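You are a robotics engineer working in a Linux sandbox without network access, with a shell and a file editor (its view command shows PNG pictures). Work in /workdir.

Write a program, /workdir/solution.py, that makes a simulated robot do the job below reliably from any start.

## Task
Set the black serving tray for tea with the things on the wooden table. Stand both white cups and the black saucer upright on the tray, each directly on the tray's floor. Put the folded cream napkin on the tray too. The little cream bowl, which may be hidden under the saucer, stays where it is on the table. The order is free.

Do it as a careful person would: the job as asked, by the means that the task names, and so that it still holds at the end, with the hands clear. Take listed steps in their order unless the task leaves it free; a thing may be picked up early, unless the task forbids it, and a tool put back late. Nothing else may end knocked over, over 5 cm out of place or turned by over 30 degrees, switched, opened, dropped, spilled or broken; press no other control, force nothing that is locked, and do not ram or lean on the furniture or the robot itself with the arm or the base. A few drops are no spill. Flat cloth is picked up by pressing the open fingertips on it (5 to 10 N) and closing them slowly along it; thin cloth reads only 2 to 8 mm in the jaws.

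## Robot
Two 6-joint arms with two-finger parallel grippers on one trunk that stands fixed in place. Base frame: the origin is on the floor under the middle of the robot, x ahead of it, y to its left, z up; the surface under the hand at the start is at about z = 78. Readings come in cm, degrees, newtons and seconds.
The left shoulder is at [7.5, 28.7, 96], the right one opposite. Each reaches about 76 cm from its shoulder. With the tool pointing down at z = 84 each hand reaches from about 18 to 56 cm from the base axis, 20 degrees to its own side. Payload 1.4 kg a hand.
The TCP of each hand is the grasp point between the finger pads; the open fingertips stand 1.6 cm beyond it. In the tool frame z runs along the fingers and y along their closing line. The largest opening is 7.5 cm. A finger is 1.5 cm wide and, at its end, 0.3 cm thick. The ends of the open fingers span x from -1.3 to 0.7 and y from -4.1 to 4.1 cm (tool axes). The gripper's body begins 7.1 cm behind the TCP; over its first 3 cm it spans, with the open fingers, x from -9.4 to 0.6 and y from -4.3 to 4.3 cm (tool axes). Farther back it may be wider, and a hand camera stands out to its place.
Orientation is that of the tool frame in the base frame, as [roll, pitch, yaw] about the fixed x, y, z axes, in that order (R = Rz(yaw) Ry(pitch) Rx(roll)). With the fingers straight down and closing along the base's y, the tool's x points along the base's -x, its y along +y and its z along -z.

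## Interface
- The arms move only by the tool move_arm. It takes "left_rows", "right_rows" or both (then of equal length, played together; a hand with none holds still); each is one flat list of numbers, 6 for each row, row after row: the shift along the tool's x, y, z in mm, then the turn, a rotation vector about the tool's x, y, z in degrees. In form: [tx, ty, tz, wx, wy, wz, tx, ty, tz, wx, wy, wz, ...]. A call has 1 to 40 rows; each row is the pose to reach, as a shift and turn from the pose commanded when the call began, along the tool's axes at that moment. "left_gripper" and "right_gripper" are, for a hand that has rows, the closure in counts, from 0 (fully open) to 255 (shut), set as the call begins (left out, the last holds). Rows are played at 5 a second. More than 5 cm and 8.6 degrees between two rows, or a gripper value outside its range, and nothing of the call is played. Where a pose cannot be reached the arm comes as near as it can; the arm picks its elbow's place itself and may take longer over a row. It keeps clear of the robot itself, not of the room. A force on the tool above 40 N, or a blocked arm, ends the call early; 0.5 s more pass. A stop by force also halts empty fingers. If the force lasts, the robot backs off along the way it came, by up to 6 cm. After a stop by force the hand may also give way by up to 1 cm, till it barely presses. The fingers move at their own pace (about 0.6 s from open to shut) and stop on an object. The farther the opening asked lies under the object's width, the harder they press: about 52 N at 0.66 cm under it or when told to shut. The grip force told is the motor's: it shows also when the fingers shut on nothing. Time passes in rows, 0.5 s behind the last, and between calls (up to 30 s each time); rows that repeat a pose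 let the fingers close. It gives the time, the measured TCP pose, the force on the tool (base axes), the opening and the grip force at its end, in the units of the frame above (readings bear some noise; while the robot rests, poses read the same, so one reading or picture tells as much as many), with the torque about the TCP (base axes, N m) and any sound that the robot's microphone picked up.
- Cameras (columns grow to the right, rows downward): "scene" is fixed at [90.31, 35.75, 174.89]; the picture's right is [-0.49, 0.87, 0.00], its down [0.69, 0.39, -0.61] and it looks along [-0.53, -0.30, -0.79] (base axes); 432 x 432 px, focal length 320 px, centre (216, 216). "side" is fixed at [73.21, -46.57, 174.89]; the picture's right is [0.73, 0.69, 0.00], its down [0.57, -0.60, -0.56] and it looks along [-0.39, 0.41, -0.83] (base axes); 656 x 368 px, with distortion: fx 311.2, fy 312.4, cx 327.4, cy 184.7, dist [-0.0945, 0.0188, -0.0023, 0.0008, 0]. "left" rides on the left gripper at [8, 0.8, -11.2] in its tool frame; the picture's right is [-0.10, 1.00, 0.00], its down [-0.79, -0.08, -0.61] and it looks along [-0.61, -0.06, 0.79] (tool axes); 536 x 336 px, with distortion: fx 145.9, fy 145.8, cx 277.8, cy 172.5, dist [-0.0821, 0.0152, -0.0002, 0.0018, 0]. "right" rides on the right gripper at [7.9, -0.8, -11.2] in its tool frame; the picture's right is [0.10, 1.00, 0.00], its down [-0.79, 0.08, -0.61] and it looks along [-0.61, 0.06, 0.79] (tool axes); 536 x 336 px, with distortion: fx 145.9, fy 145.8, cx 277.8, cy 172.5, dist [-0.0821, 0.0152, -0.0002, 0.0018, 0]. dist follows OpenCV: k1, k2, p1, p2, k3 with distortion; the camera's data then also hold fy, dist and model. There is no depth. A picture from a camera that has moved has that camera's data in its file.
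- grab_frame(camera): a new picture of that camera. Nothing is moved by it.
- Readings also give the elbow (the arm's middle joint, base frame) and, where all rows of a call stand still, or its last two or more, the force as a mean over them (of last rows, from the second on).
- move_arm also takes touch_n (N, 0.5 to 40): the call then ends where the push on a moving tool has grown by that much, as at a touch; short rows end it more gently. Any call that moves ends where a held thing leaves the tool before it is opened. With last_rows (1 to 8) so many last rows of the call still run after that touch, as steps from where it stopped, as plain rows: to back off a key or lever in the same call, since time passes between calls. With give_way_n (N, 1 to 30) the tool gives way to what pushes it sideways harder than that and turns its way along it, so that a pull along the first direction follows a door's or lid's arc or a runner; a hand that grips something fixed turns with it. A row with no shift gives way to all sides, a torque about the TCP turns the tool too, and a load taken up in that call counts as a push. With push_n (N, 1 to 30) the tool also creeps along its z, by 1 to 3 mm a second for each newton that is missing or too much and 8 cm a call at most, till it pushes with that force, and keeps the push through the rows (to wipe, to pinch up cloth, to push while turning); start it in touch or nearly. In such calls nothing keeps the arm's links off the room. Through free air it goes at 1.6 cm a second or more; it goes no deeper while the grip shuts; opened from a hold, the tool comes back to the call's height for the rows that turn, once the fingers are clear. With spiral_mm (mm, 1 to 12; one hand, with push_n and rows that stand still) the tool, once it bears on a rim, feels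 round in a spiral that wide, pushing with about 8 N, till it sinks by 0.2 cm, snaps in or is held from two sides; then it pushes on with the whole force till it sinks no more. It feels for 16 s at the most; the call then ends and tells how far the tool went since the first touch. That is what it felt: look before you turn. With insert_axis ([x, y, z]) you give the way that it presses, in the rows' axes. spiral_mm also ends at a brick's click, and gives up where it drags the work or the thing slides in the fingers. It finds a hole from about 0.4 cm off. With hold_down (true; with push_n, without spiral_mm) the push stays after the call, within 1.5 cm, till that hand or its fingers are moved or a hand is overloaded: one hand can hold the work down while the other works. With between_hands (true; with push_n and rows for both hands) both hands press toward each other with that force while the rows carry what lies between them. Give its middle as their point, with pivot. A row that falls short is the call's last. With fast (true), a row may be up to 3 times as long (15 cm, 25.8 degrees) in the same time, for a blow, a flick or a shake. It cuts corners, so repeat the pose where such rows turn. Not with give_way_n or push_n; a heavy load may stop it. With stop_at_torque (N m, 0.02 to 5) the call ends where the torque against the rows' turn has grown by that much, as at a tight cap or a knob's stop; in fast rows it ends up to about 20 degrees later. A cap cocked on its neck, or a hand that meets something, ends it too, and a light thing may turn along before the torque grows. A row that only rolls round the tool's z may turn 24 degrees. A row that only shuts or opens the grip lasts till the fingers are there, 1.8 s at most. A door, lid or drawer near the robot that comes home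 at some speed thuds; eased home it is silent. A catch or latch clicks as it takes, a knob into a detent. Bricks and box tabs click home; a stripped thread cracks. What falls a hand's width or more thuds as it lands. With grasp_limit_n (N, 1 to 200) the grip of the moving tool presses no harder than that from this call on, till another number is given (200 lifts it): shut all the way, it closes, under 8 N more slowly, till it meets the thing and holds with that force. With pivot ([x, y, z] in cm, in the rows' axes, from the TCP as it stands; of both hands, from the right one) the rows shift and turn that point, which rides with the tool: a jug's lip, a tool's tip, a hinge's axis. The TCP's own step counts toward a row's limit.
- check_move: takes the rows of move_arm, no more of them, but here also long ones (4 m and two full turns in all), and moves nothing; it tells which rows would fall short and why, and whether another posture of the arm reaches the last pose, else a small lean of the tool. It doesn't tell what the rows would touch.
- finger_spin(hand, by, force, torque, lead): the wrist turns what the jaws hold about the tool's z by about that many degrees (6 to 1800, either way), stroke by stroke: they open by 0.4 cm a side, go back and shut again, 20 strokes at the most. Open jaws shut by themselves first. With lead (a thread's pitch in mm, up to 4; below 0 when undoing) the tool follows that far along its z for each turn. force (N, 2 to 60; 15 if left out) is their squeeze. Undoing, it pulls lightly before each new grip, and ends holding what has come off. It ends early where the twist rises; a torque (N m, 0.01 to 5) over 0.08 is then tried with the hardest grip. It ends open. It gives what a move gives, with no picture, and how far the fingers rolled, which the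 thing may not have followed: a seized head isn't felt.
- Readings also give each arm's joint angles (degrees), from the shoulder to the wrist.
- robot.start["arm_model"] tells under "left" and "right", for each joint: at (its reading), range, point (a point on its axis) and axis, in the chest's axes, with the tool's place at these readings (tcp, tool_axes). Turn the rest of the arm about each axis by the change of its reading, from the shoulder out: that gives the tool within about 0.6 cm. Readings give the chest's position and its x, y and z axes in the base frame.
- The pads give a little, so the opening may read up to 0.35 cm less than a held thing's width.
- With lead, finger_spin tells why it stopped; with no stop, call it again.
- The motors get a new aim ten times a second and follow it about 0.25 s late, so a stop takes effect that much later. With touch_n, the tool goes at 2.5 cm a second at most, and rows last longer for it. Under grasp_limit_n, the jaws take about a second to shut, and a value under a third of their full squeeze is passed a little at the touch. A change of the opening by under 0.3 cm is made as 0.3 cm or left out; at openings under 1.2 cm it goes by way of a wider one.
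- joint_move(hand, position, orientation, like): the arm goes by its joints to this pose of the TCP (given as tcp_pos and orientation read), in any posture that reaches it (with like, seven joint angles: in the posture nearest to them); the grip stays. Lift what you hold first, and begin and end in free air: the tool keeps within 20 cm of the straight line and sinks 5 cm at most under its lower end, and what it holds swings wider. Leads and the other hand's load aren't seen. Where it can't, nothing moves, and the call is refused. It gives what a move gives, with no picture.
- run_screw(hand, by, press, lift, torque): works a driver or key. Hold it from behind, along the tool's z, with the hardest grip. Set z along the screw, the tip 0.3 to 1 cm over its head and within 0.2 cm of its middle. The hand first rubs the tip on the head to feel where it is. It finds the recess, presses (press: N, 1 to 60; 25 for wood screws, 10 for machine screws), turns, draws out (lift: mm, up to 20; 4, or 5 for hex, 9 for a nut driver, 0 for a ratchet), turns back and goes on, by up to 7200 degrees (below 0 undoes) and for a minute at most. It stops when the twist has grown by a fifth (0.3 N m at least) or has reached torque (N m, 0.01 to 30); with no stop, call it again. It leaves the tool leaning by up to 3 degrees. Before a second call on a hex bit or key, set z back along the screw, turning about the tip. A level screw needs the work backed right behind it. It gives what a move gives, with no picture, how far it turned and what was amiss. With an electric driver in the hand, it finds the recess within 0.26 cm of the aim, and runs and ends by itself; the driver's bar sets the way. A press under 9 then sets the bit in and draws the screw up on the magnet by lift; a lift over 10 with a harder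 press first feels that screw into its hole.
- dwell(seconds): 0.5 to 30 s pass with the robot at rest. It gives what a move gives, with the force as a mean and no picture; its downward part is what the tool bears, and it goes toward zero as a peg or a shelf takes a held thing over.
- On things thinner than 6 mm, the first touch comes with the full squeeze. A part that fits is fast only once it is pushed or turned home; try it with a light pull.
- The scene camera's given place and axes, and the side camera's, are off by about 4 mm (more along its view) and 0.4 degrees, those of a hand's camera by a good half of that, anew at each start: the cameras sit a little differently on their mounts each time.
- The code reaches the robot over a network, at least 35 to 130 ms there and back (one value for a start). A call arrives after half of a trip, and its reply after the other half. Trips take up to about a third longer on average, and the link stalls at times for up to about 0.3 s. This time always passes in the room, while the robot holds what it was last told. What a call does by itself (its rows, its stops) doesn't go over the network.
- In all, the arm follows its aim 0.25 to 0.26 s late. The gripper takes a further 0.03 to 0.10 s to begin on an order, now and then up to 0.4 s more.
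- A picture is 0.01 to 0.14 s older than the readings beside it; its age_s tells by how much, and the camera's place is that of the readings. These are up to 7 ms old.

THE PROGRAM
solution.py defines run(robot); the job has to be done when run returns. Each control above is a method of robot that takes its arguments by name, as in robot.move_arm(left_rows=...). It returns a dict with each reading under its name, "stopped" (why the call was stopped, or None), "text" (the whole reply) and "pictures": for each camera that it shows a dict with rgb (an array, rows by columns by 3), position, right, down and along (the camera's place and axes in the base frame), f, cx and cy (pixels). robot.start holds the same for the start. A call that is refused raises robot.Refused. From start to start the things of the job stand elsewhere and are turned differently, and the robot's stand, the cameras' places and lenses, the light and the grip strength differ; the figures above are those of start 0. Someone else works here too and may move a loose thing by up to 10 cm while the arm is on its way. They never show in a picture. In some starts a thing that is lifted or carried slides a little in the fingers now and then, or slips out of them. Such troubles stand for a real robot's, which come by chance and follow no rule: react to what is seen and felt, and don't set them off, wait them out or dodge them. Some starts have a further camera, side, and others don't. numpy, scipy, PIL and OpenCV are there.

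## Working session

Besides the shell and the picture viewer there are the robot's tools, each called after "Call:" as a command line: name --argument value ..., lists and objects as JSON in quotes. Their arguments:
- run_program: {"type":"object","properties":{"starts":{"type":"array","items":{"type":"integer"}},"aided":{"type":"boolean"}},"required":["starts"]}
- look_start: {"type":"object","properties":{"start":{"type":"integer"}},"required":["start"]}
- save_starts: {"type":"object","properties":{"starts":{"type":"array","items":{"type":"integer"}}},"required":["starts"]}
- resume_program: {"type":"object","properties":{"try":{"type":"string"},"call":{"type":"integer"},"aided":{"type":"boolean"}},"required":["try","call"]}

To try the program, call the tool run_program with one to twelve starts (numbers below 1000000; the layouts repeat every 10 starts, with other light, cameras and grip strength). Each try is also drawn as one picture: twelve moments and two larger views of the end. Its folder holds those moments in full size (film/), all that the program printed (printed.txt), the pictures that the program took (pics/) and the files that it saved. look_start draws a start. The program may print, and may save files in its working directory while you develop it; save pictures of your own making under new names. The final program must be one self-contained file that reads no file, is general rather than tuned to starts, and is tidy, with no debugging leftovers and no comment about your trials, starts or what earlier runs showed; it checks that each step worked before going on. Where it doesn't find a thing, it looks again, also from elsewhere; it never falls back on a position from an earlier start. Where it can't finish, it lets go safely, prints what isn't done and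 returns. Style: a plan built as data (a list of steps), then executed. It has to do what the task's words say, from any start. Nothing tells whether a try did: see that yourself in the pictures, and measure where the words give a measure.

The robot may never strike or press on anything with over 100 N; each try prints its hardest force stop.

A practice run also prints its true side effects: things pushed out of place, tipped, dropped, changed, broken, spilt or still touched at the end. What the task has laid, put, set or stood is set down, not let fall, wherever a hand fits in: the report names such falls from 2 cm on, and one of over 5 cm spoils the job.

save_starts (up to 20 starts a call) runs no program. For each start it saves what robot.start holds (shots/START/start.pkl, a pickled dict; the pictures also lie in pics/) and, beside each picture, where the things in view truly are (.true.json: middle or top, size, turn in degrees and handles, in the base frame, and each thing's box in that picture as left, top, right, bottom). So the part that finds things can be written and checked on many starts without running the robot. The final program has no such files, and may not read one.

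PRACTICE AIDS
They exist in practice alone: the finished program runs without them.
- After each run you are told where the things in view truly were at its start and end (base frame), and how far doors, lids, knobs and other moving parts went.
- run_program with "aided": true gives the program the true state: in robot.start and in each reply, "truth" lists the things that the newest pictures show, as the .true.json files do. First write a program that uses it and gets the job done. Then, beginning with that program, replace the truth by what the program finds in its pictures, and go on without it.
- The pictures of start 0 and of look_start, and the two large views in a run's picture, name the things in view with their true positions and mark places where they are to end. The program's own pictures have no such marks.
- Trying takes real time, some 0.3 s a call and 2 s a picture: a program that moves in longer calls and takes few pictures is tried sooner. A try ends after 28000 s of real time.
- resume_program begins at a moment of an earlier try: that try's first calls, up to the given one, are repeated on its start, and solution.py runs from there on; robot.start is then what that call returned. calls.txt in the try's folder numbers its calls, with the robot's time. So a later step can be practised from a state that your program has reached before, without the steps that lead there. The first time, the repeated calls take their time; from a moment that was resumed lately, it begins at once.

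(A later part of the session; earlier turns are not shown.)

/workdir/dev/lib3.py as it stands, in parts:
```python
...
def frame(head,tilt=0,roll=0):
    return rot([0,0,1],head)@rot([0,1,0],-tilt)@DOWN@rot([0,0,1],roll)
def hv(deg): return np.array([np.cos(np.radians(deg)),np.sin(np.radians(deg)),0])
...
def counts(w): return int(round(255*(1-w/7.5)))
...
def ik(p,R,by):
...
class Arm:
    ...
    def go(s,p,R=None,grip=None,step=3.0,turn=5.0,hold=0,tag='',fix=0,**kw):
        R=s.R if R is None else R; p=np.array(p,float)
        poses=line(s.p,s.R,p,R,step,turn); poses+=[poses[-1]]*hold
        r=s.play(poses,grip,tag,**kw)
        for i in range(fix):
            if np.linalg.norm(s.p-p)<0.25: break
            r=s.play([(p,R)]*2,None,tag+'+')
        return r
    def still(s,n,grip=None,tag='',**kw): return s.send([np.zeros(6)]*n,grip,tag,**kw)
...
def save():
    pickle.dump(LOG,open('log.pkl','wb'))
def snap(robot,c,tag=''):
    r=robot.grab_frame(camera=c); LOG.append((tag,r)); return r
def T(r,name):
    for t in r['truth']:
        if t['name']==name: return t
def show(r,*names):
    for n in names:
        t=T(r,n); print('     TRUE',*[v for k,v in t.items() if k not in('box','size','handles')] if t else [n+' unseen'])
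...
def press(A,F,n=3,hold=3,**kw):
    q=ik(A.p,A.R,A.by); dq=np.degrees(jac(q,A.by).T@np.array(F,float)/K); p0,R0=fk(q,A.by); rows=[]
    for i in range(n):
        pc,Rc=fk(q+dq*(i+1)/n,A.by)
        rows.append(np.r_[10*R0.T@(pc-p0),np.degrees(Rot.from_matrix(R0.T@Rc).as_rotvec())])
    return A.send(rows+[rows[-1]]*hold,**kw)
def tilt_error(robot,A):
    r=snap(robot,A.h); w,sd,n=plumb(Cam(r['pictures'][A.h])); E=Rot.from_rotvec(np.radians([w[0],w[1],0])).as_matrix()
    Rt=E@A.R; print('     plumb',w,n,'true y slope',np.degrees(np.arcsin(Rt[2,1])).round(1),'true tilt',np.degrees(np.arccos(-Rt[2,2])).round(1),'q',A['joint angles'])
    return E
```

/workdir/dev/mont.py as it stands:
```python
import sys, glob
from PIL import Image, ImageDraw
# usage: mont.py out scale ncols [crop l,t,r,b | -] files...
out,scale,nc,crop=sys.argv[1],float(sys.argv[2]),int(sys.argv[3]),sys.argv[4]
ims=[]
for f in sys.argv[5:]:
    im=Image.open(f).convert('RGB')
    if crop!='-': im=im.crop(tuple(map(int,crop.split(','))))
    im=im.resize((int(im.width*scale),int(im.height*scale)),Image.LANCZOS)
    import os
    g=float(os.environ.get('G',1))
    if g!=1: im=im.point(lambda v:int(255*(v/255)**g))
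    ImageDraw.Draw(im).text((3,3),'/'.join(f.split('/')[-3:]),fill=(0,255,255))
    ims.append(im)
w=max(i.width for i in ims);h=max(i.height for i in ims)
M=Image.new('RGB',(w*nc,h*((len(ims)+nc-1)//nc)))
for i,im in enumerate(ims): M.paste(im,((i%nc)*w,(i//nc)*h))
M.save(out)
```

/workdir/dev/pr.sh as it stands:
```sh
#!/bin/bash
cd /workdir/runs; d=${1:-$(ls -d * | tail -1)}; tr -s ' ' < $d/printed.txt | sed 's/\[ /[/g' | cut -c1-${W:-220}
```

View /tmp/a.png

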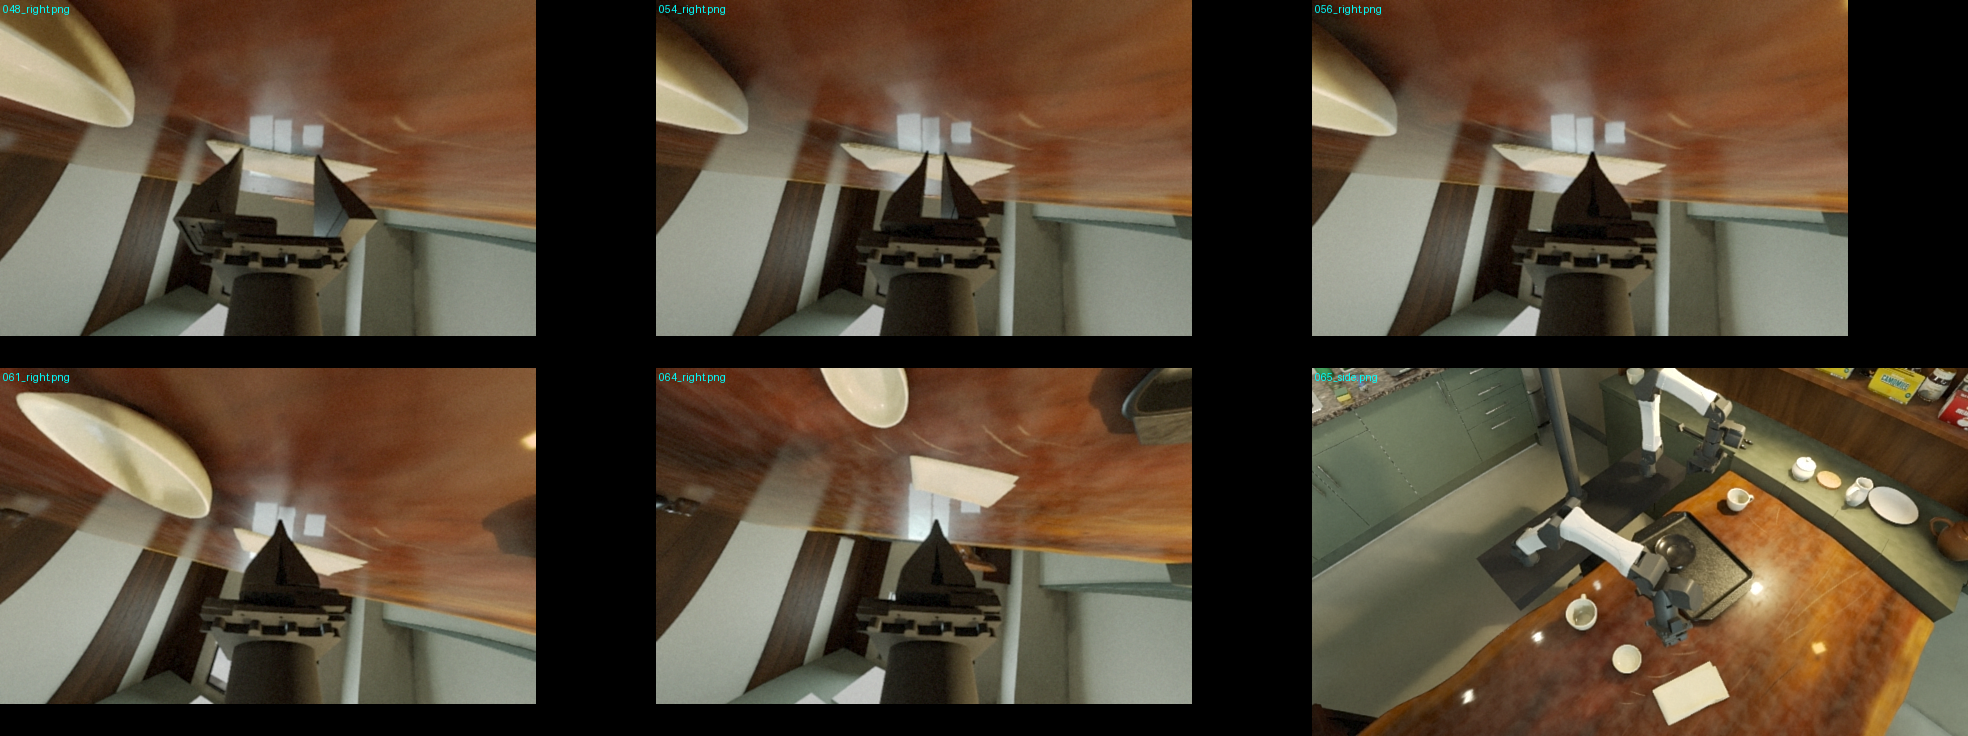

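```bash
cd /workdir/dev && cat >> lib3.py <<'EOF'
def nap(r):
    t=T(r,'napkin'); print('     NAP',t['centre'],[c[:2] for c in t['corners']],'top',t['top_z'],'own',t['own_corners'],t['lies_open']) if t else print('     NAP unseen')
EOF
cat > e7.py <<'EOF'
def run(robot):
    L,A=Arm(robot,'left'),Arm(robot,'right')
    n=T(robot.start,'napkin'); c=np.array(n['centre']); c[2]=78.4
    R=frame(5,45,90)
    tip=c-2.0*hv(-20)
    g=tip-R@np.array([-0.3,0,1.6])
    print(ik(g,R,-30))
    A.go(g+8*Z-4*hv(0),R,tag='over',grip=255)
    A.go(g+1.5*Z,R,step=1,tag='low',fix=1)
    A.go(g,R,step=0.5,tag='down',hold=3)
    for i in range(4):
        r=press(A,[0,0,-2.5],tag='press')
        if A['force'][2]>4: break
    nap(r)
    for i in range(3):
        r=A.go(A.p+3*hv(160),A.R,step=0.5,tag='drag',hold=2); nap(r)
    r=press(A,[0,0,4],tag='ease')
    r=A.go(A.p+8*Z,R,step=1,tag='lift'); nap(r)
    n=T(r,'napkin'); c=np.array(n['centre']); c[2]=78.4
    A.go(c+10*Z-4*hv(0),frame(-20,35,0),grip=0,tag='over')
    snap(robot,'side')
    save()
EOF
cat lib3.py e7.py > ../solution.py
```

```text
(no output)
```

Call:
resume_program --try "006_start0" --call 25 --aided true

```text
start 0: the program ran to its end; ended at 68 s after 12 calls; force stops 0; side effects: none; picture: runs/009_start0/film.png
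truly, at the start (base frame, cm): saucer middle [53.0, -30.0, 82.1], turned -90.0 degrees; tray top [44.5, 11.0, 78.3], turned -11.0 degrees; small cup middle [42.1, 47.3, 81.1], turned 54.0 degrees; large cup middle [32.7, -29.5, 81.4], turned 135.0 degrees; napkin middle [72.9, -23.9, 78.2], its own corners [[71.5, -12.8, 78.1], [72.8, -13.4, 78.4], [71.4, -13.3, 78.2], [73.6, -12.9, 78.2]], 27% lying open; serving tray middle [44.5, 11.0, 79.2], turned -11.0 degrees; tasting bowl middle [53.0, -30.0, 79.5], turned -90.0 degrees
truly, at the end (base frame, cm): saucer middle [38.2, 10.4, 79.4], turned -87.0 degrees; tray top [44.5, 11.0, 78.3], turned -10.0 degrees; small cup middle [42.1, 47.3, 81.1], turned 54.0 degrees; large cup middle [32.7, -29.5, 81.4], turned 135.0 degrees; napkin middle [64.4, -20.9, 78.2], its own corners [[63.1, -9.8, 78.1], [64.4, -10.4, 78.4], [63.0, -10.4, 78.2], [65.2, -10.0, 78.2]], 27% lying open; tasting bowl middle [53.0, -30.0, 79.5], turned -90.0 degrees; serving tray middle [44.5, 11.0, 79.2], turned -10.0 degrees; teaspoon middle [21.5, 71.5, 86.7], turned -4.0 degrees; teaspoon middle [22.0, 76.2, 86.7], turned 3.0 degrees
[ 1.72 61.41 71.    2.64  2.32 87.68]
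1 over t 45.6 p [ 66.11 -23.35  87.45] e [ 0.24 -0.33 -0.08] [-0.2  0.1 -0. ] F [-4.7, -0.3, 1.0] w 0.0 27.8
2 low t 47.8 p [ 69.89 -23.09  80.96] e [ 0.02 -0.07 -0.07] [-0.2  0.2 -0. ] F [-7.5, -0.5, 2.1] w 0.0 27.5
3 down t 49.6 p [ 70.08 -23.04  79.9 ] e [ 0.21 -0.02  0.37] [ 0.1 -0.8 -0.2] F [0.0, -0.4, 1.6] w 0.0 26.9
4 press t 51.4 p [ 69.26 -23.25  78.42]  F [-0.4, 1.2, 2.4] w 0.0 26.9
5 press t 53.2 p [ 69.23 -23.14  78.32]  F [-2.0, 0.6, 4.3] w 0.0 27.4
     NAP [72.9, -23.9, 78.2] [[81.9, -17.2], [71.4, -12.8], [64.5, -31.2], [73.9, -34.9]] top 79.0 own [[71.4, -12.8, 78.1], [72.8, -13.4, 78.4], [71.4, -13.3, 78.2], [73.6, -12.9, 78.2]] 0.27
6 drag t 55.6 p [ 66.56 -22.17  78.34] e [ 0.15 -0.06  0.02] [-0.3 -0.2 -0.2] F [5.2, -0.3, 1.5] w 0.0 27.3
     NAP [70.3, -23.1, 78.2] [[79.3, -16.5], [69.0, -12.0], [61.8, -30.3], [71.2, -34.1]] top 79.0 own [[69.0, -12.0, 78.1], [70.3, -12.6, 78.4], [68.9, -12.5, 78.2], [71.1, -12.1, 78.2]] 0.27
7 drag t 57.8 p [ 63.74 -21.18  78.32] e [-0.   -0.04 -0.02] [-0.   0.3  0.1] F [5.1, -0.4, -0.1] w 0.0 27.1
     NAP [67.5, -22.1, 78.2] [[76.5, -15.5], [66.1, -11.0], [59.0, -29.4], [68.4, -33.1]] top 79.0 own [[66.1, -11.0, 78.1], [67.4, -11.6, 78.4], [66.0, -11.5, 78.2], [68.3, -11.1, 78.2]] 0.27
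8 drag t 60.0 p [ 60.67 -20.11  78.31] e [-0.25  0.04 -0.01] [0.1 0.6 0.1] F [5.0, -0.1, 0.8] w 0.0 27.2
     NAP [64.4, -21.0, 78.2] [[73.4, -14.3], [63.0, -9.9], [55.9, -28.3], [65.3, -32.1]] top 79.0 own [[63.0, -9.9, 78.1], [64.3, -10.5, 78.4], [62.9, -10.4, 78.2], [65.1, -10.0, 78.2]] 0.27
9 ease t 61.8 p [ 60.77 -19.9   78.48]  F [2.3, -0.3, -2.4] w 0.0 28.1
10 lift t 64.0 p [ 60.79 -19.79  86.92] e [0.02 0.11 0.44] [ 0.2 -0.2  0.3] F [-1.0, 0.5, -2.9] w 0.0 27.1
     NAP [64.4, -20.9, 78.2] [[73.5, -14.3], [63.1, -9.8], [55.9, -28.2], [65.3, -32.0]] top 79.0 own [[63.1, -9.8, 78.1], [64.4, -10.4, 78.4], [63.0, -10.4, 78.2], [65.2, -10.0, 78.2]] 0.27
11 over t 67.7 p [ 60.55 -20.75  88.54] e [0.15 0.15 0.14] [ 0.3 -0.   0.1] F [-0.8, -0.5, -0.1] w 7.49 0.1
```

```bash
cd /workdir/dev; tail -2 ../runs/009*/calls.txt
```

```text
36 67.7 s move_arm
37 67.8 s grab_frame
```

```bash
cd /workdir/dev && cat > e8.py <<'EOF'
def run(robot):
    L,A=Arm(robot,'left'),Arm(robot,'right')
    n=T(robot.start,'napkin'); c=np.array(n['centre']); c[2]=78.4
    head=-21; tilt=36
    Rt=frame(head,tilt,0); R=Rt
    tip=c-0.5*hv(head)
    g=tip-R@np.array([-0.3,0,1.6])
    R=tilt_error(robot,A).T@Rt
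    print(ik(g,R,-30))
    A.go(g+2*Z,R,step=1,tag='low',fix=1)
    R=tilt_error(robot,A).T@Rt
    A.go(g-0.3*Z,R,step=0.5,tag='down',hold=3)
    for i in range(6):
        r=press(A,[0,0,-2.5],tag='press')
        if A['force'][2]>7.5: break
    nap(r)
    tilt_error(robot,A)
    for w in (6,4.5,3,1.5):
        r=A.still(3,grip=counts(w),tag='close',grasp_limit_n=200); nap(r)
    snap(robot,'right')
    r=A.still(6,grip=255,tag='close'); nap(r)
    snap(robot,'right')
    r=press(A,[0,0,6],tag='ease')
    r=A.go(A.p+5*Z,R,step=0.7,tag='lift'); nap(r)
    snap(robot,'right')
    r=A.go(A.p+8*Z-2*hv(0),R,step=1,tag='lift'); nap(r)
    snap(robot,'right');snap(robot,'side')
    save()
EOF
cat lib3.py e8.py > ../solution.py
```

```text
(no output)
```

Call:
resume_program --try "009_start0" --call 36 --aided true

```text
start 0: the program ran to its end; ended at 94 s after 22 calls; force stops 0; side effects: napkin is still touched; picture: runs/010_start0/film.png
truly, at the start (base frame, cm): saucer middle [53.0, -30.0, 82.1], turned -90.0 degrees; tray top [44.5, 11.0, 78.3], turned -11.0 degrees; small cup middle [42.1, 47.3, 81.1], turned 54.0 degrees; large cup middle [32.7, -29.5, 81.4], turned 135.0 degrees; napkin middle [72.9, -23.9, 78.2], its own corners [[71.5, -12.8, 78.1], [72.8, -13.4, 78.4], [71.4, -13.3, 78.2], [73.6, -12.9, 78.2]], 27% lying open; serving tray middle [44.5, 11.0, 79.2], turned -11.0 degrees; tasting bowl middle [53.0, -30.0, 79.5], turned -90.0 degrees
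truly, at the end (base frame, cm): saucer middle [38.2, 10.4, 79.4], turned -87.0 degrees; tray top [44.5, 11.0, 78.3], turned -10.0 degrees; small cup middle [42.1, 47.3, 81.1], turned 54.0 degrees; large cup middle [32.7, -29.5, 81.4], turned 135.0 degrees; napkin middle [62.0, -20.6, 88.5], its own corners [[56.6, -17.6, 85.2], [58.0, -17.9, 85.7], [56.8, -17.4, 86.4], [58.1, -18.1, 84.4]], 6% lying open; tasting bowl middle [53.0, -30.0, 79.5], turned -90.0 degrees; serving tray middle [44.5, 11.0, 79.2], turned -10.0 degrees; teaspoon middle [21.5, 71.5, 86.7], turned -4.0 degrees; teaspoon middle [22.0, 76.2, 86.7], turned 3.0 degrees
 p [ 62.61 -20.27  79.29]  F [-1.9, 0.3, 3.9] w 7.49 0.1
7 press t 76.6 p [ 62.56 -20.26  79.24]  F [-4.0, -0.6, 5.0] w 7.49 0.0
8 press t 78.4 p [ 62.5  -20.26  79.16]  F [4.2, 2.0, 8.0] w 7.49 0.1
     NAP [64.4, -21.0, 78.2] [[73.4, -14.3], [63.1, -9.8], [55.9, -28.2], [65.2, -32.0]] top 79.0 own [[63.1, -9.8, 78.1], [64.4, -10.4, 78.4], [63.0, -10.4, 78.2], [65.2, -10.0, 78.2]] 0.27
     plumb [ 0.6 -3.9] 12 true y slope -0.1 true tilt 36.2 q [13.2, 62.2, 0.0, 55.8, 34.9, 109.1, 28.8]
10 close t 80.8 p [ 62.53 -20.31  79.16]  F [-3.2, -1.7, 7.4] w 6.02 0.1
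     NAP [64.3, -20.9, 78.4] [[72.9, -14.0], [62.1, -10.8], [55.9, -27.3], [65.0, -31.7]] top 80.2 own [[62.1, -10.8, 78.1], [63.4, -11.2, 78.4], [62.0, -11.4, 78.2], [64.1, -10.7, 78.2]] 0.26
11 close t 82.2 p [ 62.62 -20.33  79.16]  F [0.7, 1.5, 7.6] w 4.48 0.0
     NAP [64.3, -20.7, 78.4] [[72.1, -13.5], [61.0, -11.8], [56.1, -26.3], [65.0, -31.1]] top 80.7 own [[61.0, -11.8, 78.1], [62.4, -12.1, 78.4], [61.0, -12.4, 78.2], [63.0, -11.4, 78.2]] 0.24
12 close t 83.6 p [ 62.61 -20.36  79.16]  F [-1.2, 0.0, 8.0] w 2.83 1.2
     NAP [64.3, -20.7, 78.5] [[71.4, -13.6], [60.2, -12.9], [56.4, -25.5], [65.1, -30.5]] top 81.1 own [[60.2, -12.9, 78.1], [61.6, -13.1, 78.4], [60.3, -13.5, 78.2], [62.2, -12.4, 78.2]] 0.22
13 close t 85.0 p [ 62.61 -20.42  79.17]  F [-5.0, -1.6, 7.5] w 1.44 1.5
     NAP [64.2, -20.7, 78.6] [[70.9, -13.9], [59.7, -13.6], [56.5, -24.7], [65.0, -30.0]] top 81.4 own [[59.7, -13.6, 78.1], [61.1, -13.9, 78.4], [59.8, -14.3, 78.2], [61.7, -13.0, 78.2]] 0.21
15 close t 87.3 p [ 62.6  -20.41  79.17]  F [-1.5, 0.0, 7.6] w 0.38 51.9
     NAP [64.1, -20.7, 78.6] [[70.9, -14.2], [59.7, -13.7], [56.6, -24.2], [64.8, -29.7]] top 81.5 own [[59.7, -13.7, 78.1], [61.5, -14.1, 78.5], [59.9, -14.5, 78.2], [61.7, -13.2, 78.2]] 0.2
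17 ease t 89.2 p [ 62.82 -20.4   79.31]  F [2.9, 1.7, 3.5] w 0.35 51.5
18 lift t 91.5 p [ 62.44 -20.41  83.8 ] e [-0.38 -0.01 -0.51] [ 0.2  1.5 -0.1] F [11.4, 3.9, -1.2] w 0.35 52.3
     NAP [63.8, -20.6, 81.0] [[70.0, -16.4], [58.7, -15.8], [56.8, -22.2], [65.2, -27.8]] top 85.9 own [[58.7, -15.8, 78.1], [60.2, -16.3, 78.4], [58.8, -16.5, 78.8], [60.6, -15.3, 78.1]] 0.14
20 lift t 94.0 p [ 60.43 -20.45  91.73] e [-0.01 -0.04 -0.07] [-0.   0.4  0.7] F [-8.0, -3.3, -2.6] w 0.35 51.3
     NAP [62.1, -20.6, 88.5] [[66.6, -18.3], [56.6, -17.4], [56.2, -19.4], [66.3, -23.4]] top 93.9 own [[56.6, -17.4, 85.2], [58.1, -17.8, 85.7], [56.9, -17.3, 86.5], [58.2, -17.9, 84.4]] 0.05
```

```bash
cd /workdir/dev; W=130 ./pr.sh | head -12; cd ../runs/010_start0/pics; G=0.8 python3 /workdir/dev/mont.py /tmp/a.png 1.0 3 - $(ls *_right.png | tail -5) $(ls *_side.png | tail -1)
```

```text
 plumb [2.25 -2.7 ] 14 true y slope 3.4 true tilt 36.8 q [12.8, 47.2, 0.0, 63.0, 39.2, 107.7, 27.9]
[13.64 62.09 55.65 34.27 -20.87 28.4 ]
2 low t 70.1 p [63.11 -20.18 81.27] e [0.28 0.12 -0.25] [-0.2 -0.2 0.2] F [6.6, 2.3, 0.9] w 7.49 0.1
3 low+ t 71.1 p [62.41 -20.37 80.63] e [-0.42 -0.07 -0.89] [-0.5 1. 0.2] F [6.3, 1.7, -2.1] w 7.49 0.2
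 plumb [0.75 -3.45] 11 true y slope -2.0 true tilt 36.5 q [13.7, 61.3, 0.0, 54.4, 37.5, 111.0, 28.2]
5 down t 73.0 p [62.83 -20.28 79.99] e [0. 0.02 0.77] [-0.1 -0.7 -0.1] F [-2.8, -0.1, 3.0] w 7.49 0.1
6 press t 74.8 p [62.61 -20.27 79.29] F [-1.9, 0.3, 3.9] w 7.49 0.1
7 press t 76.6 p [62.56 -20.26 79.24] F [-4.0, -0.6, 5.0] w 7.49 0.0
8 press t 78.4 p [62.5 -20.26 79.16] F [4.2, 2.0, 8.0] w 7.49 0.1
 NAP [64.4, -21.0, 78.2] [[73.4, -14.3], [63.1, -9.8], [55.9, -28.2], [65.2, -32.0]] top 79.0 own [[63.1, -9.8, 78.1], [64.4, -10.
 plumb [0.6 -3.9] 12 true y slope -0.1 true tilt 36.2 q [13.2, 62.2, 0.0, 55.8, 34.9, 109.1, 28.8]
10 close t 80.8 p [62.53 -20.31 79.16] F [-3.2, -1.7, 7.4] w 6.02 0.1
```

View /tmp/a.png

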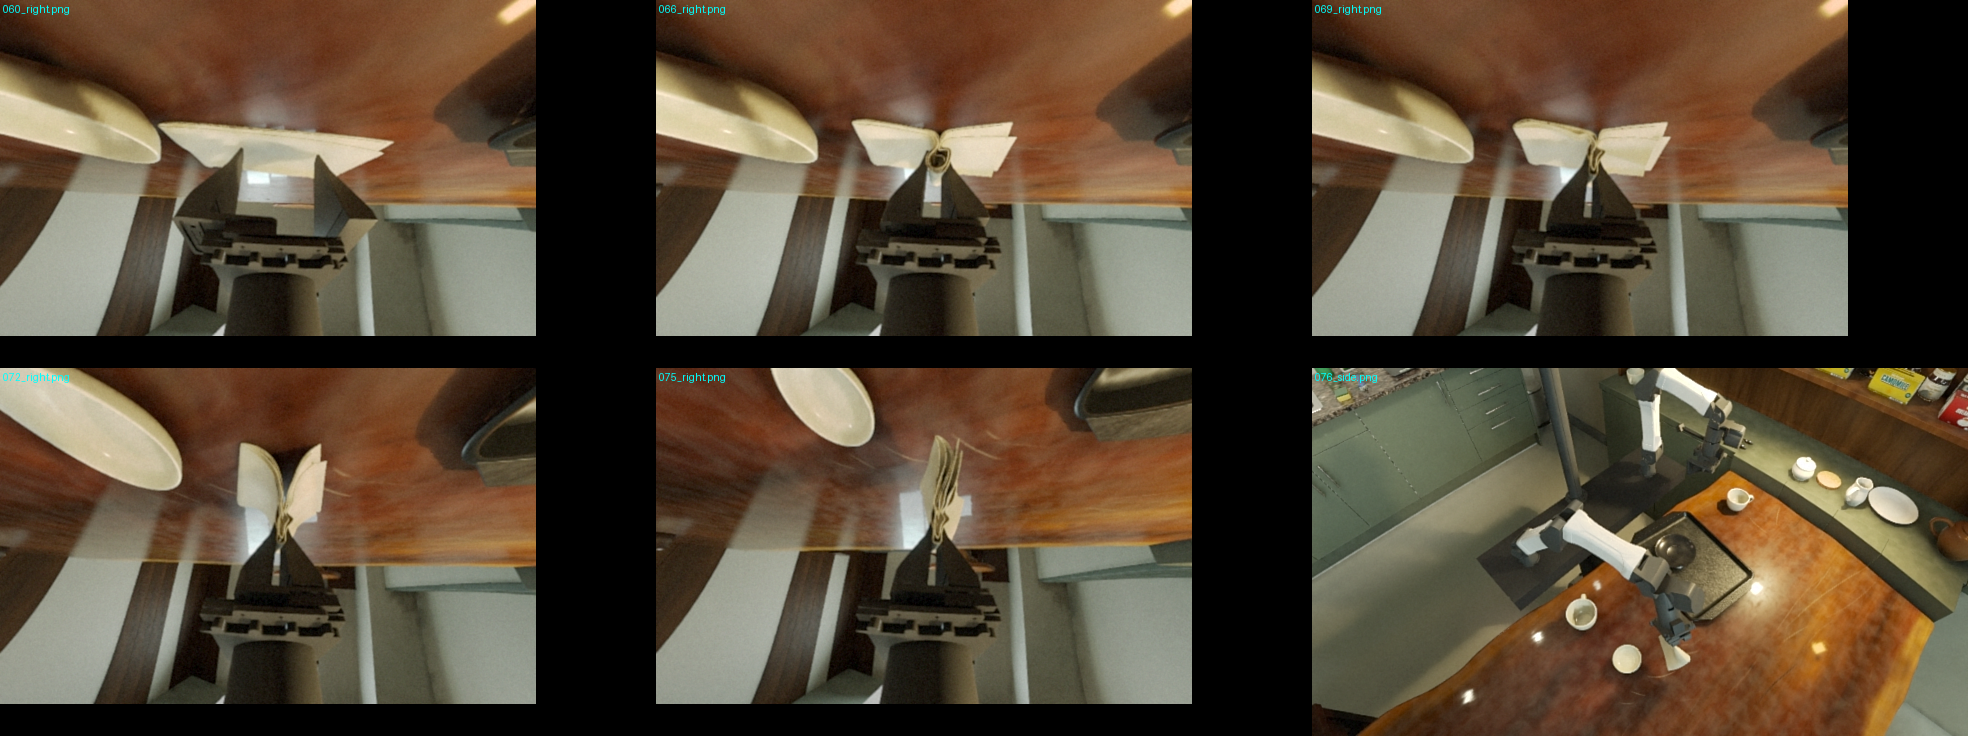

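```bash
cd /workdir/dev && cat > e9.py <<'EOF'
def saucer(robot,A,c2,h2):
    c=np.array(T(robot.start,'saucer')['centre']); c[2]=81.0
    head=50; tilt=57
    A.go([40,-47,98],frame(10,20,45),tag='x',grip=counts(3.5))
    R=frame(head,tilt,90); g=c-6.8*hv(head)+1.75*Z
    A.go(g-5*R[:,2]+4*Z,R,tag='pre0')
    A.go(g-5*R[:,2],R,tag='pre')
    A.go(g,R,step=1,tag='in',fix=1)
    r=A.still(8,grip=255,tag='close',grasp_limit_n=40)
    r=A.go(g+6*Z,R,step=1,tag='lift')
    R2=frame(h2,tilt,90); g2=c2-6.8*hv(h2)+1.75*Z
    r=A.go(g2+6*Z,R2,tag='carry',fix=1);show(r,'saucer')
    r=A.go(g2+1.5*Z,R2,step=1,tag='low',fix=1);show(r,'saucer')
    r=A.still(12,push_n=3,insert_axis=list(map(float,A.R.T@-Z)),tag='push');show(r,'saucer','serving tray')
    r=A.still(6,grip=counts(1.5),tag='open',grasp_limit_n=200); show(r,'saucer')
    r=A.go(A.p-4*R2[:,2],R2,step=0.7,tag='back'); show(r,'saucer','serving tray')
    A.go(A.p+10*Z,R2,tag='up')
def drag(robot,A):
    n=T(robot.start,'napkin'); c=np.array(n['centre']); c[2]=78.4
    R=frame(5,45,90)
    tip=c-2.0*hv(-20)
    g=tip-R@np.array([-0.3,0,1.6])
    A.go(g+10*Z-4*hv(0),R,tag='over',grip=255)
    A.go(g+1.5*Z,R,step=1,tag='low',fix=1)
    r=A.still(12,push_n=3,insert_axis=list(map(float,A.R.T@-Z)),tag='push');nap(r)
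    r=A.go(A.p+5*hv(130),A.R,step=0.5,tag='drag',hold=2); nap(r)
    r=A.go(A.p+8*Z,R,step=1,tag='lift'); nap(r)
    return r
def run(robot):
    L,A=Arm(robot,'left'),Arm(robot,'right')
    L.go([20,42,97],frame(30),tag='park')
    saucer(robot,A,np.array([53.8,14.3,78.3]),45)
    r=drag(robot,A)
    n=T(r,'napkin'); c=np.array(n['centre']); c[2]=78.4
    head=-21; tilt=36
    Rt=frame(head,tilt,0); R=Rt
    tip=c-5.2*hv(head+90)
    g=tip-R@np.array([-0.3,0,1.6])
    A.go(g+8*Z-2*hv(0),R,grip=0,tag='over')
    R=tilt_error(robot,A).T@Rt
    print(ik(g,R,-30))
    A.go(g+2*Z,R,step=1,tag='low')
    R=tilt_error(robot,A).T@Rt
    A.go(g-0.3*Z,R,step=0.5,tag='down',hold=3)
    for i in range(6):
        r=press(A,[0,0,-2.5],tag='press')
        if A['force'][2]>7: break
    nap(r)
    tilt_error(robot,A)
    for w in (6,4.5,3,1.5):
        r=A.still(2,grip=counts(w),tag='close',grasp_limit_n=200)
    r=A.still(6,grip=255,tag='close'); nap(r)
    snap(robot,'right')
    r=press(A,[0,0,6],tag='ease')
    r=A.go(A.p+8*Z+3*hv(head+90),R,step=0.7,tag='lift'); nap(r)
    r=A.go(A.p+9*Z-4*hv(0),R,step=1,tag='lift'); nap(r)
    snap(robot,'right');snap(robot,'side')
    R=frame(79,25,0)
    r=A.go([28.5,6,96],R,tag='carry',hold=3); nap(r)
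    snap(robot,'right');snap(robot,'side')
    save()
EOF
cat lib3.py e9.py > ../solution.py
```

```text
(no output)
```

Call:
run_program --starts '[0]' --aided true

```text
start 0: the program ran to its end; ended at 88 s after 44 calls; force stops 0; side effects: napkin is still touched; picture: runs/011_start0/film.png
truly, at the start (base frame, cm): saucer middle [53.0, -30.0, 82.1], turned -90.0 degrees; tray top [44.5, 11.0, 78.3], turned -11.0 degrees; small cup middle [42.1, 47.3, 81.1], turned 54.0 degrees; large cup middle [32.7, -29.5, 81.4], turned 135.0 degrees; napkin middle [72.9, -23.9, 78.2], its own corners [[71.5, -12.8, 78.1], [72.8, -13.4, 78.4], [71.4, -13.3, 78.2], [73.6, -12.9, 78.2]], 27% lying open; serving tray middle [44.5, 11.0, 79.2], turned -11.0 degrees; tasting bowl middle [53.0, -30.0, 79.5], turned -90.0 degrees
truly, at the end (base frame, cm): saucer middle [54.4, 14.8, 79.4], turned -97.0 degrees; tray top [44.5, 11.0, 78.3], turned -11.0 degrees; small cup middle [42.1, 47.3, 81.1], turned 54.0 degrees; large cup middle [32.7, -29.5, 81.4], turned 135.0 degrees; napkin middle [27.8, 8.4, 89.2], its own corners [[24.1, 2.2, 81.5], [24.8, 3.1, 82.4], [24.7, 2.8, 82.3], [24.9, 2.9, 80.6]], 6% lying open; serving tray middle [44.5, 11.0, 79.2], turned -11.0 degrees; teaspoon middle [21.5, 71.5, 86.7], turned -4.0 degrees; teaspoon middle [22.0, 76.2, 86.7], turned 3.0 degrees
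.6, 1.4] w 7.49 0.0
     plumb [ 3.75 -9.  ] 9 true y slope 3.3 true tilt 38.0 q [8.1, 79.2, 0.0, 20.3, 54.1, 106.9, 24.0]
25 down t 53.6 p [ 65.7  -24.65  80.77] e [-1.43 -0.22  1.55] [ 0.6 -3.  -0.1] F [-6.1, -0.6, 0.9] w 7.49 0.0
26 press t 55.4 p [ 65.19 -24.79  79.8 ]  F [-5.3, -1.1, 1.7] w 7.49 0.0
27 press t 57.2 p [ 65.34 -24.68  79.69]  F [1.9, 0.0, 4.0] w 7.49 0.1
28 press t 59.0 p [ 65.16 -24.63  79.64]  F [1.6, -0.2, 6.7] w 7.49 0.0
29 press t 60.8 p [ 65.04 -24.64  79.57]  F [-2.7, -1.2, 8.5] w 7.49 0.1
     NAP [70.2, -19.9, 78.2] [[79.4, -13.4], [69.0, -8.8], [61.6, -27.0], [70.9, -31.0]] top 79.3 own [[69.0, -8.8, 78.1], [69.9, -9.4, 78.4], [68.9, -9.3, 78.2], [71.2, -8.9, 78.2]] 0.27
     plumb [ 0.75 -3.6 ] 10 true y slope -3.7 true tilt 32.8 q [8.7, 80.9, 0.0, 16.8, 58.3, 108.5, 24.0]
31 close t 62.1 p [ 65.11 -24.35  79.52]  F [-2.5, -1.2, 8.3] w 5.98 0.1
32 close t 64.1 p [ 65.43 -24.15  79.92]  F [-2.3, 0.4, 11.2] w 4.55 0.1
33 close t 66.5 p [ 65.48 -24.13  79.37]  F [-2.4, -0.4, 8.5] w 3.08 0.0
34 close t 68.2 p [ 66.07 -23.97  81.4 ]  F [-2.1, 0.0, 12.4] w 1.33 0.9
35 close t 74.8 p [ 64.22 -24.3   79.24]  F [-1.9, 0.9, 9.5] w 0.63 17.8
     NAP [69.5, -20.7, 78.4] [[78.1, -13.9], [67.4, -10.2], [63.3, -24.4], [68.9, -30.9]] top 80.8 own [[67.4, -10.2, 78.1], [67.3, -11.3, 78.3], [67.0, -11.0, 78.2], [69.5, -10.2, 78.2]] 0.23
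37 ease t 76.7 p [ 65.29 -24.35  80.79]  F [-1.8, 0.2, 6.4] w 0.63 17.3
38 lift t 79.5 p [ 61.57 -23.08  82.53] e [-4.8  -1.53 -6.26] [ 0.1  5.1 -0.2] F [2.5, 0.4, -3.4] w 0.59 17.1
      ["right hand out of reach, approached as far as the arm can: row 11 (row 11: the arm can't take that pose from this posture; short by 0.6 cm and 0.0 degrees)"]
     NAP [68.3, -20.9, 82.0] [[76.4, -16.1], [66.0, -11.7], [63.1, -22.9], [67.7, -29.8]] top 88.2 own [[66.0, -11.7, 78.1], [66.0, -12.7, 78.3], [65.5, -12.5, 78.1], [68.1, -11.8, 78.2]] 0.18
39 lift t 82.1 p [ 57.94 -23.06  91.96] e [0.37 0.02 0.43] [ 0.1 -1.6  0.1] F [7.2, 2.0, 1.3] w 0.63 17.3
     NAP [60.4, -23.3, 85.8] [[66.5, -20.9], [55.6, -17.8], [56.1, -23.6], [60.7, -30.4]] top 93.2 own [[55.6, -17.8, 78.1], [56.2, -18.5, 78.6], [55.4, -18.6, 78.7], [57.8, -17.6, 78.1]] 0.11
42 carry t 87.5 p [28.39  5.84 96.2 ] e [-0.11 -0.16  0.2 ] [-0.3 -0.3 -0.6] F [-2.7, -3.2, -2.3] w 0.35 52.1
     NAP [27.7, 8.5, 89.2] [[32.9, 12.7], [26.7, 14.4], [23.5, 2.5], [28.3, 4.9]] top 97.3 own [[23.5, 2.5, 81.6], [24.3, 3.4, 82.4], [24.2, 3.1, 82.3], [24.4, 3.2, 80.7]] 0.06
```

```bash
cd /workdir/dev; W=130 ./pr.sh | sed -n 10,34p; cd ../runs/011_start0/pics; tail -5 ../calls.txt; G=0.8 python3 /workdir/dev/mont.py /tmp/a.png 1.0 3 - $(ls *_right.png | tail -4) $(ls *_side.png | tail -2)
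```

```text
10 carry+ t 21.5 p [49.26 9.16 85.75] e [0.27 -0.33 -0.3 ] [-0.6 0.4 -0.6] F [-7.4, -5.0, 0.7] w 0.45 44.7
 TRUE saucer [53.7, 13.9, 86.2] -96.0 2 [84.7, 87.6]
11 low t 23.1 p [49.16 9.47 81.46] e [0.17 -0.02 -0.09] [-0.1 0.6 0. ] F [-1.2, -1.1, 0.2] w 0.45 44.6
 TRUE saucer [53.8, 14.1, 81.9] -96.0 2 [80.4, 83.3]
12 push t 26.1 p [49.79 10.03 78.99] F [-3.5, -3.2, 1.1] w 0.45 43.8
 TRUE saucer [54.4, 14.6, 79.7] -96.0 4 [77.9, 81.6]
 TRUE serving tray [44.5, 11.0, 79.2] -11.0 0 [78.0, 80.3]
13 open t 28.5 p [49.77 10.01 78.97] F [0.3, 0.0, -0.7] w 1.47 0.0
 TRUE saucer [54.5, 14.7, 79.4] -96.0 0 [78.3, 80.6]
14 back t 30.3 p [47.79 8.21 82.21] e [0.39 0.57 1.06] [2.1 -1.8 0.1] F [3.8, 3.0, -3.1] w 1.47 0.0
 TRUE saucer [54.4, 14.8, 79.4] -97.0 0 [78.3, 80.6]
 TRUE serving tray [44.5, 11.0, 79.2] -11.0 0 [78.0, 80.3]
15 up t 31.7 p [48.09 8.15 92.48] e [0.3 -0.06 0.27] [0.6 -0.4 -0. ] F [1.4, 1.9, -2.0] w 1.47 0.1
16 over t 34.9 p [65.65 -23.4 89.7 ] e [-0.22 -0.38 0.17] [-0.5 -0.2 -0.1] F [-1.2, 0.4, 0.1] w 0.0 40.7
17 low t 37.5 p [69.95 -22.96 80.9 ] e [0.08 0.06 -0.13] [-0.2 0.4 -0.2] F [0.1, 0.4, 0.8] w 0.0 40.5
18 push t 40.5 p [70.6 -22.9 78.33] F [-6.0, -0.3, 3.5] w 0.0 40.1
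 NAP [73.3, -23.8, 78.2] [[82.3, -17.2], [71.9, -12.7], [64.8, -31.1], [74.2, -34.9]] top 79.0 own [[71.9, -12.7, 78.1], [73.3, -1
19 drag t 43.5 p [67.48 -18.88 78.3 ] e [0.09 0.19 -0.03] [0.2 -0.6 -0.2] F [3.9, -0.5, -0.5] w 0.0 40.3
 NAP [70.3, -19.9, 78.2] [[79.5, -13.5], [69.2, -8.8], [61.7, -27.1], [71.1, -31.0]] top 79.0 own [[69.2, -8.8, 78.1], [70.5, -9.4
20 lift t 45.8 p [67.12 -18.83 85.12] e [-0.36 0.05 -1.18] [-0.2 2.3 -0. ] F [2.7, 0.3, -2.5] w 0.0 40.3
 NAP [70.1, -20.0, 78.2] [[79.3, -13.4], [69.0, -8.8], [61.6, -27.2], [70.9, -31.0]] top 79.4 own [[69.0, -8.8, 78.1], [69.8, -9.4
21 over t 49.4 p [65.01 -24.33 87.76] e [-0.12 0.1 0.24] [0.1 -0.2 0.4] F [0.2, -0.9, 0.5] w 7.49 0.1
 plumb [0.75 -3.3 ] 14 true y slope 2.0 true tilt 39.1 q [8.4, 58.3, 0.0, 45.2, 43.8, 106.6, 24.2]
[8.11 81.74 16.28 52.91 -16.85 24.1 ]
23 low t 51.7 p [65.9 -24.61 79.65] e [-1.23 -0.18 -1.87] [-0.5 2.8 0.1] F [-4.2, -0.6, 1.4] w 7.49 0.0
40 82.2 s grab_frame
41 82.3 s grab_frame
42 87.5 s move_arm
43 87.6 s grab_frame
44 87.7 s grab_frame
```

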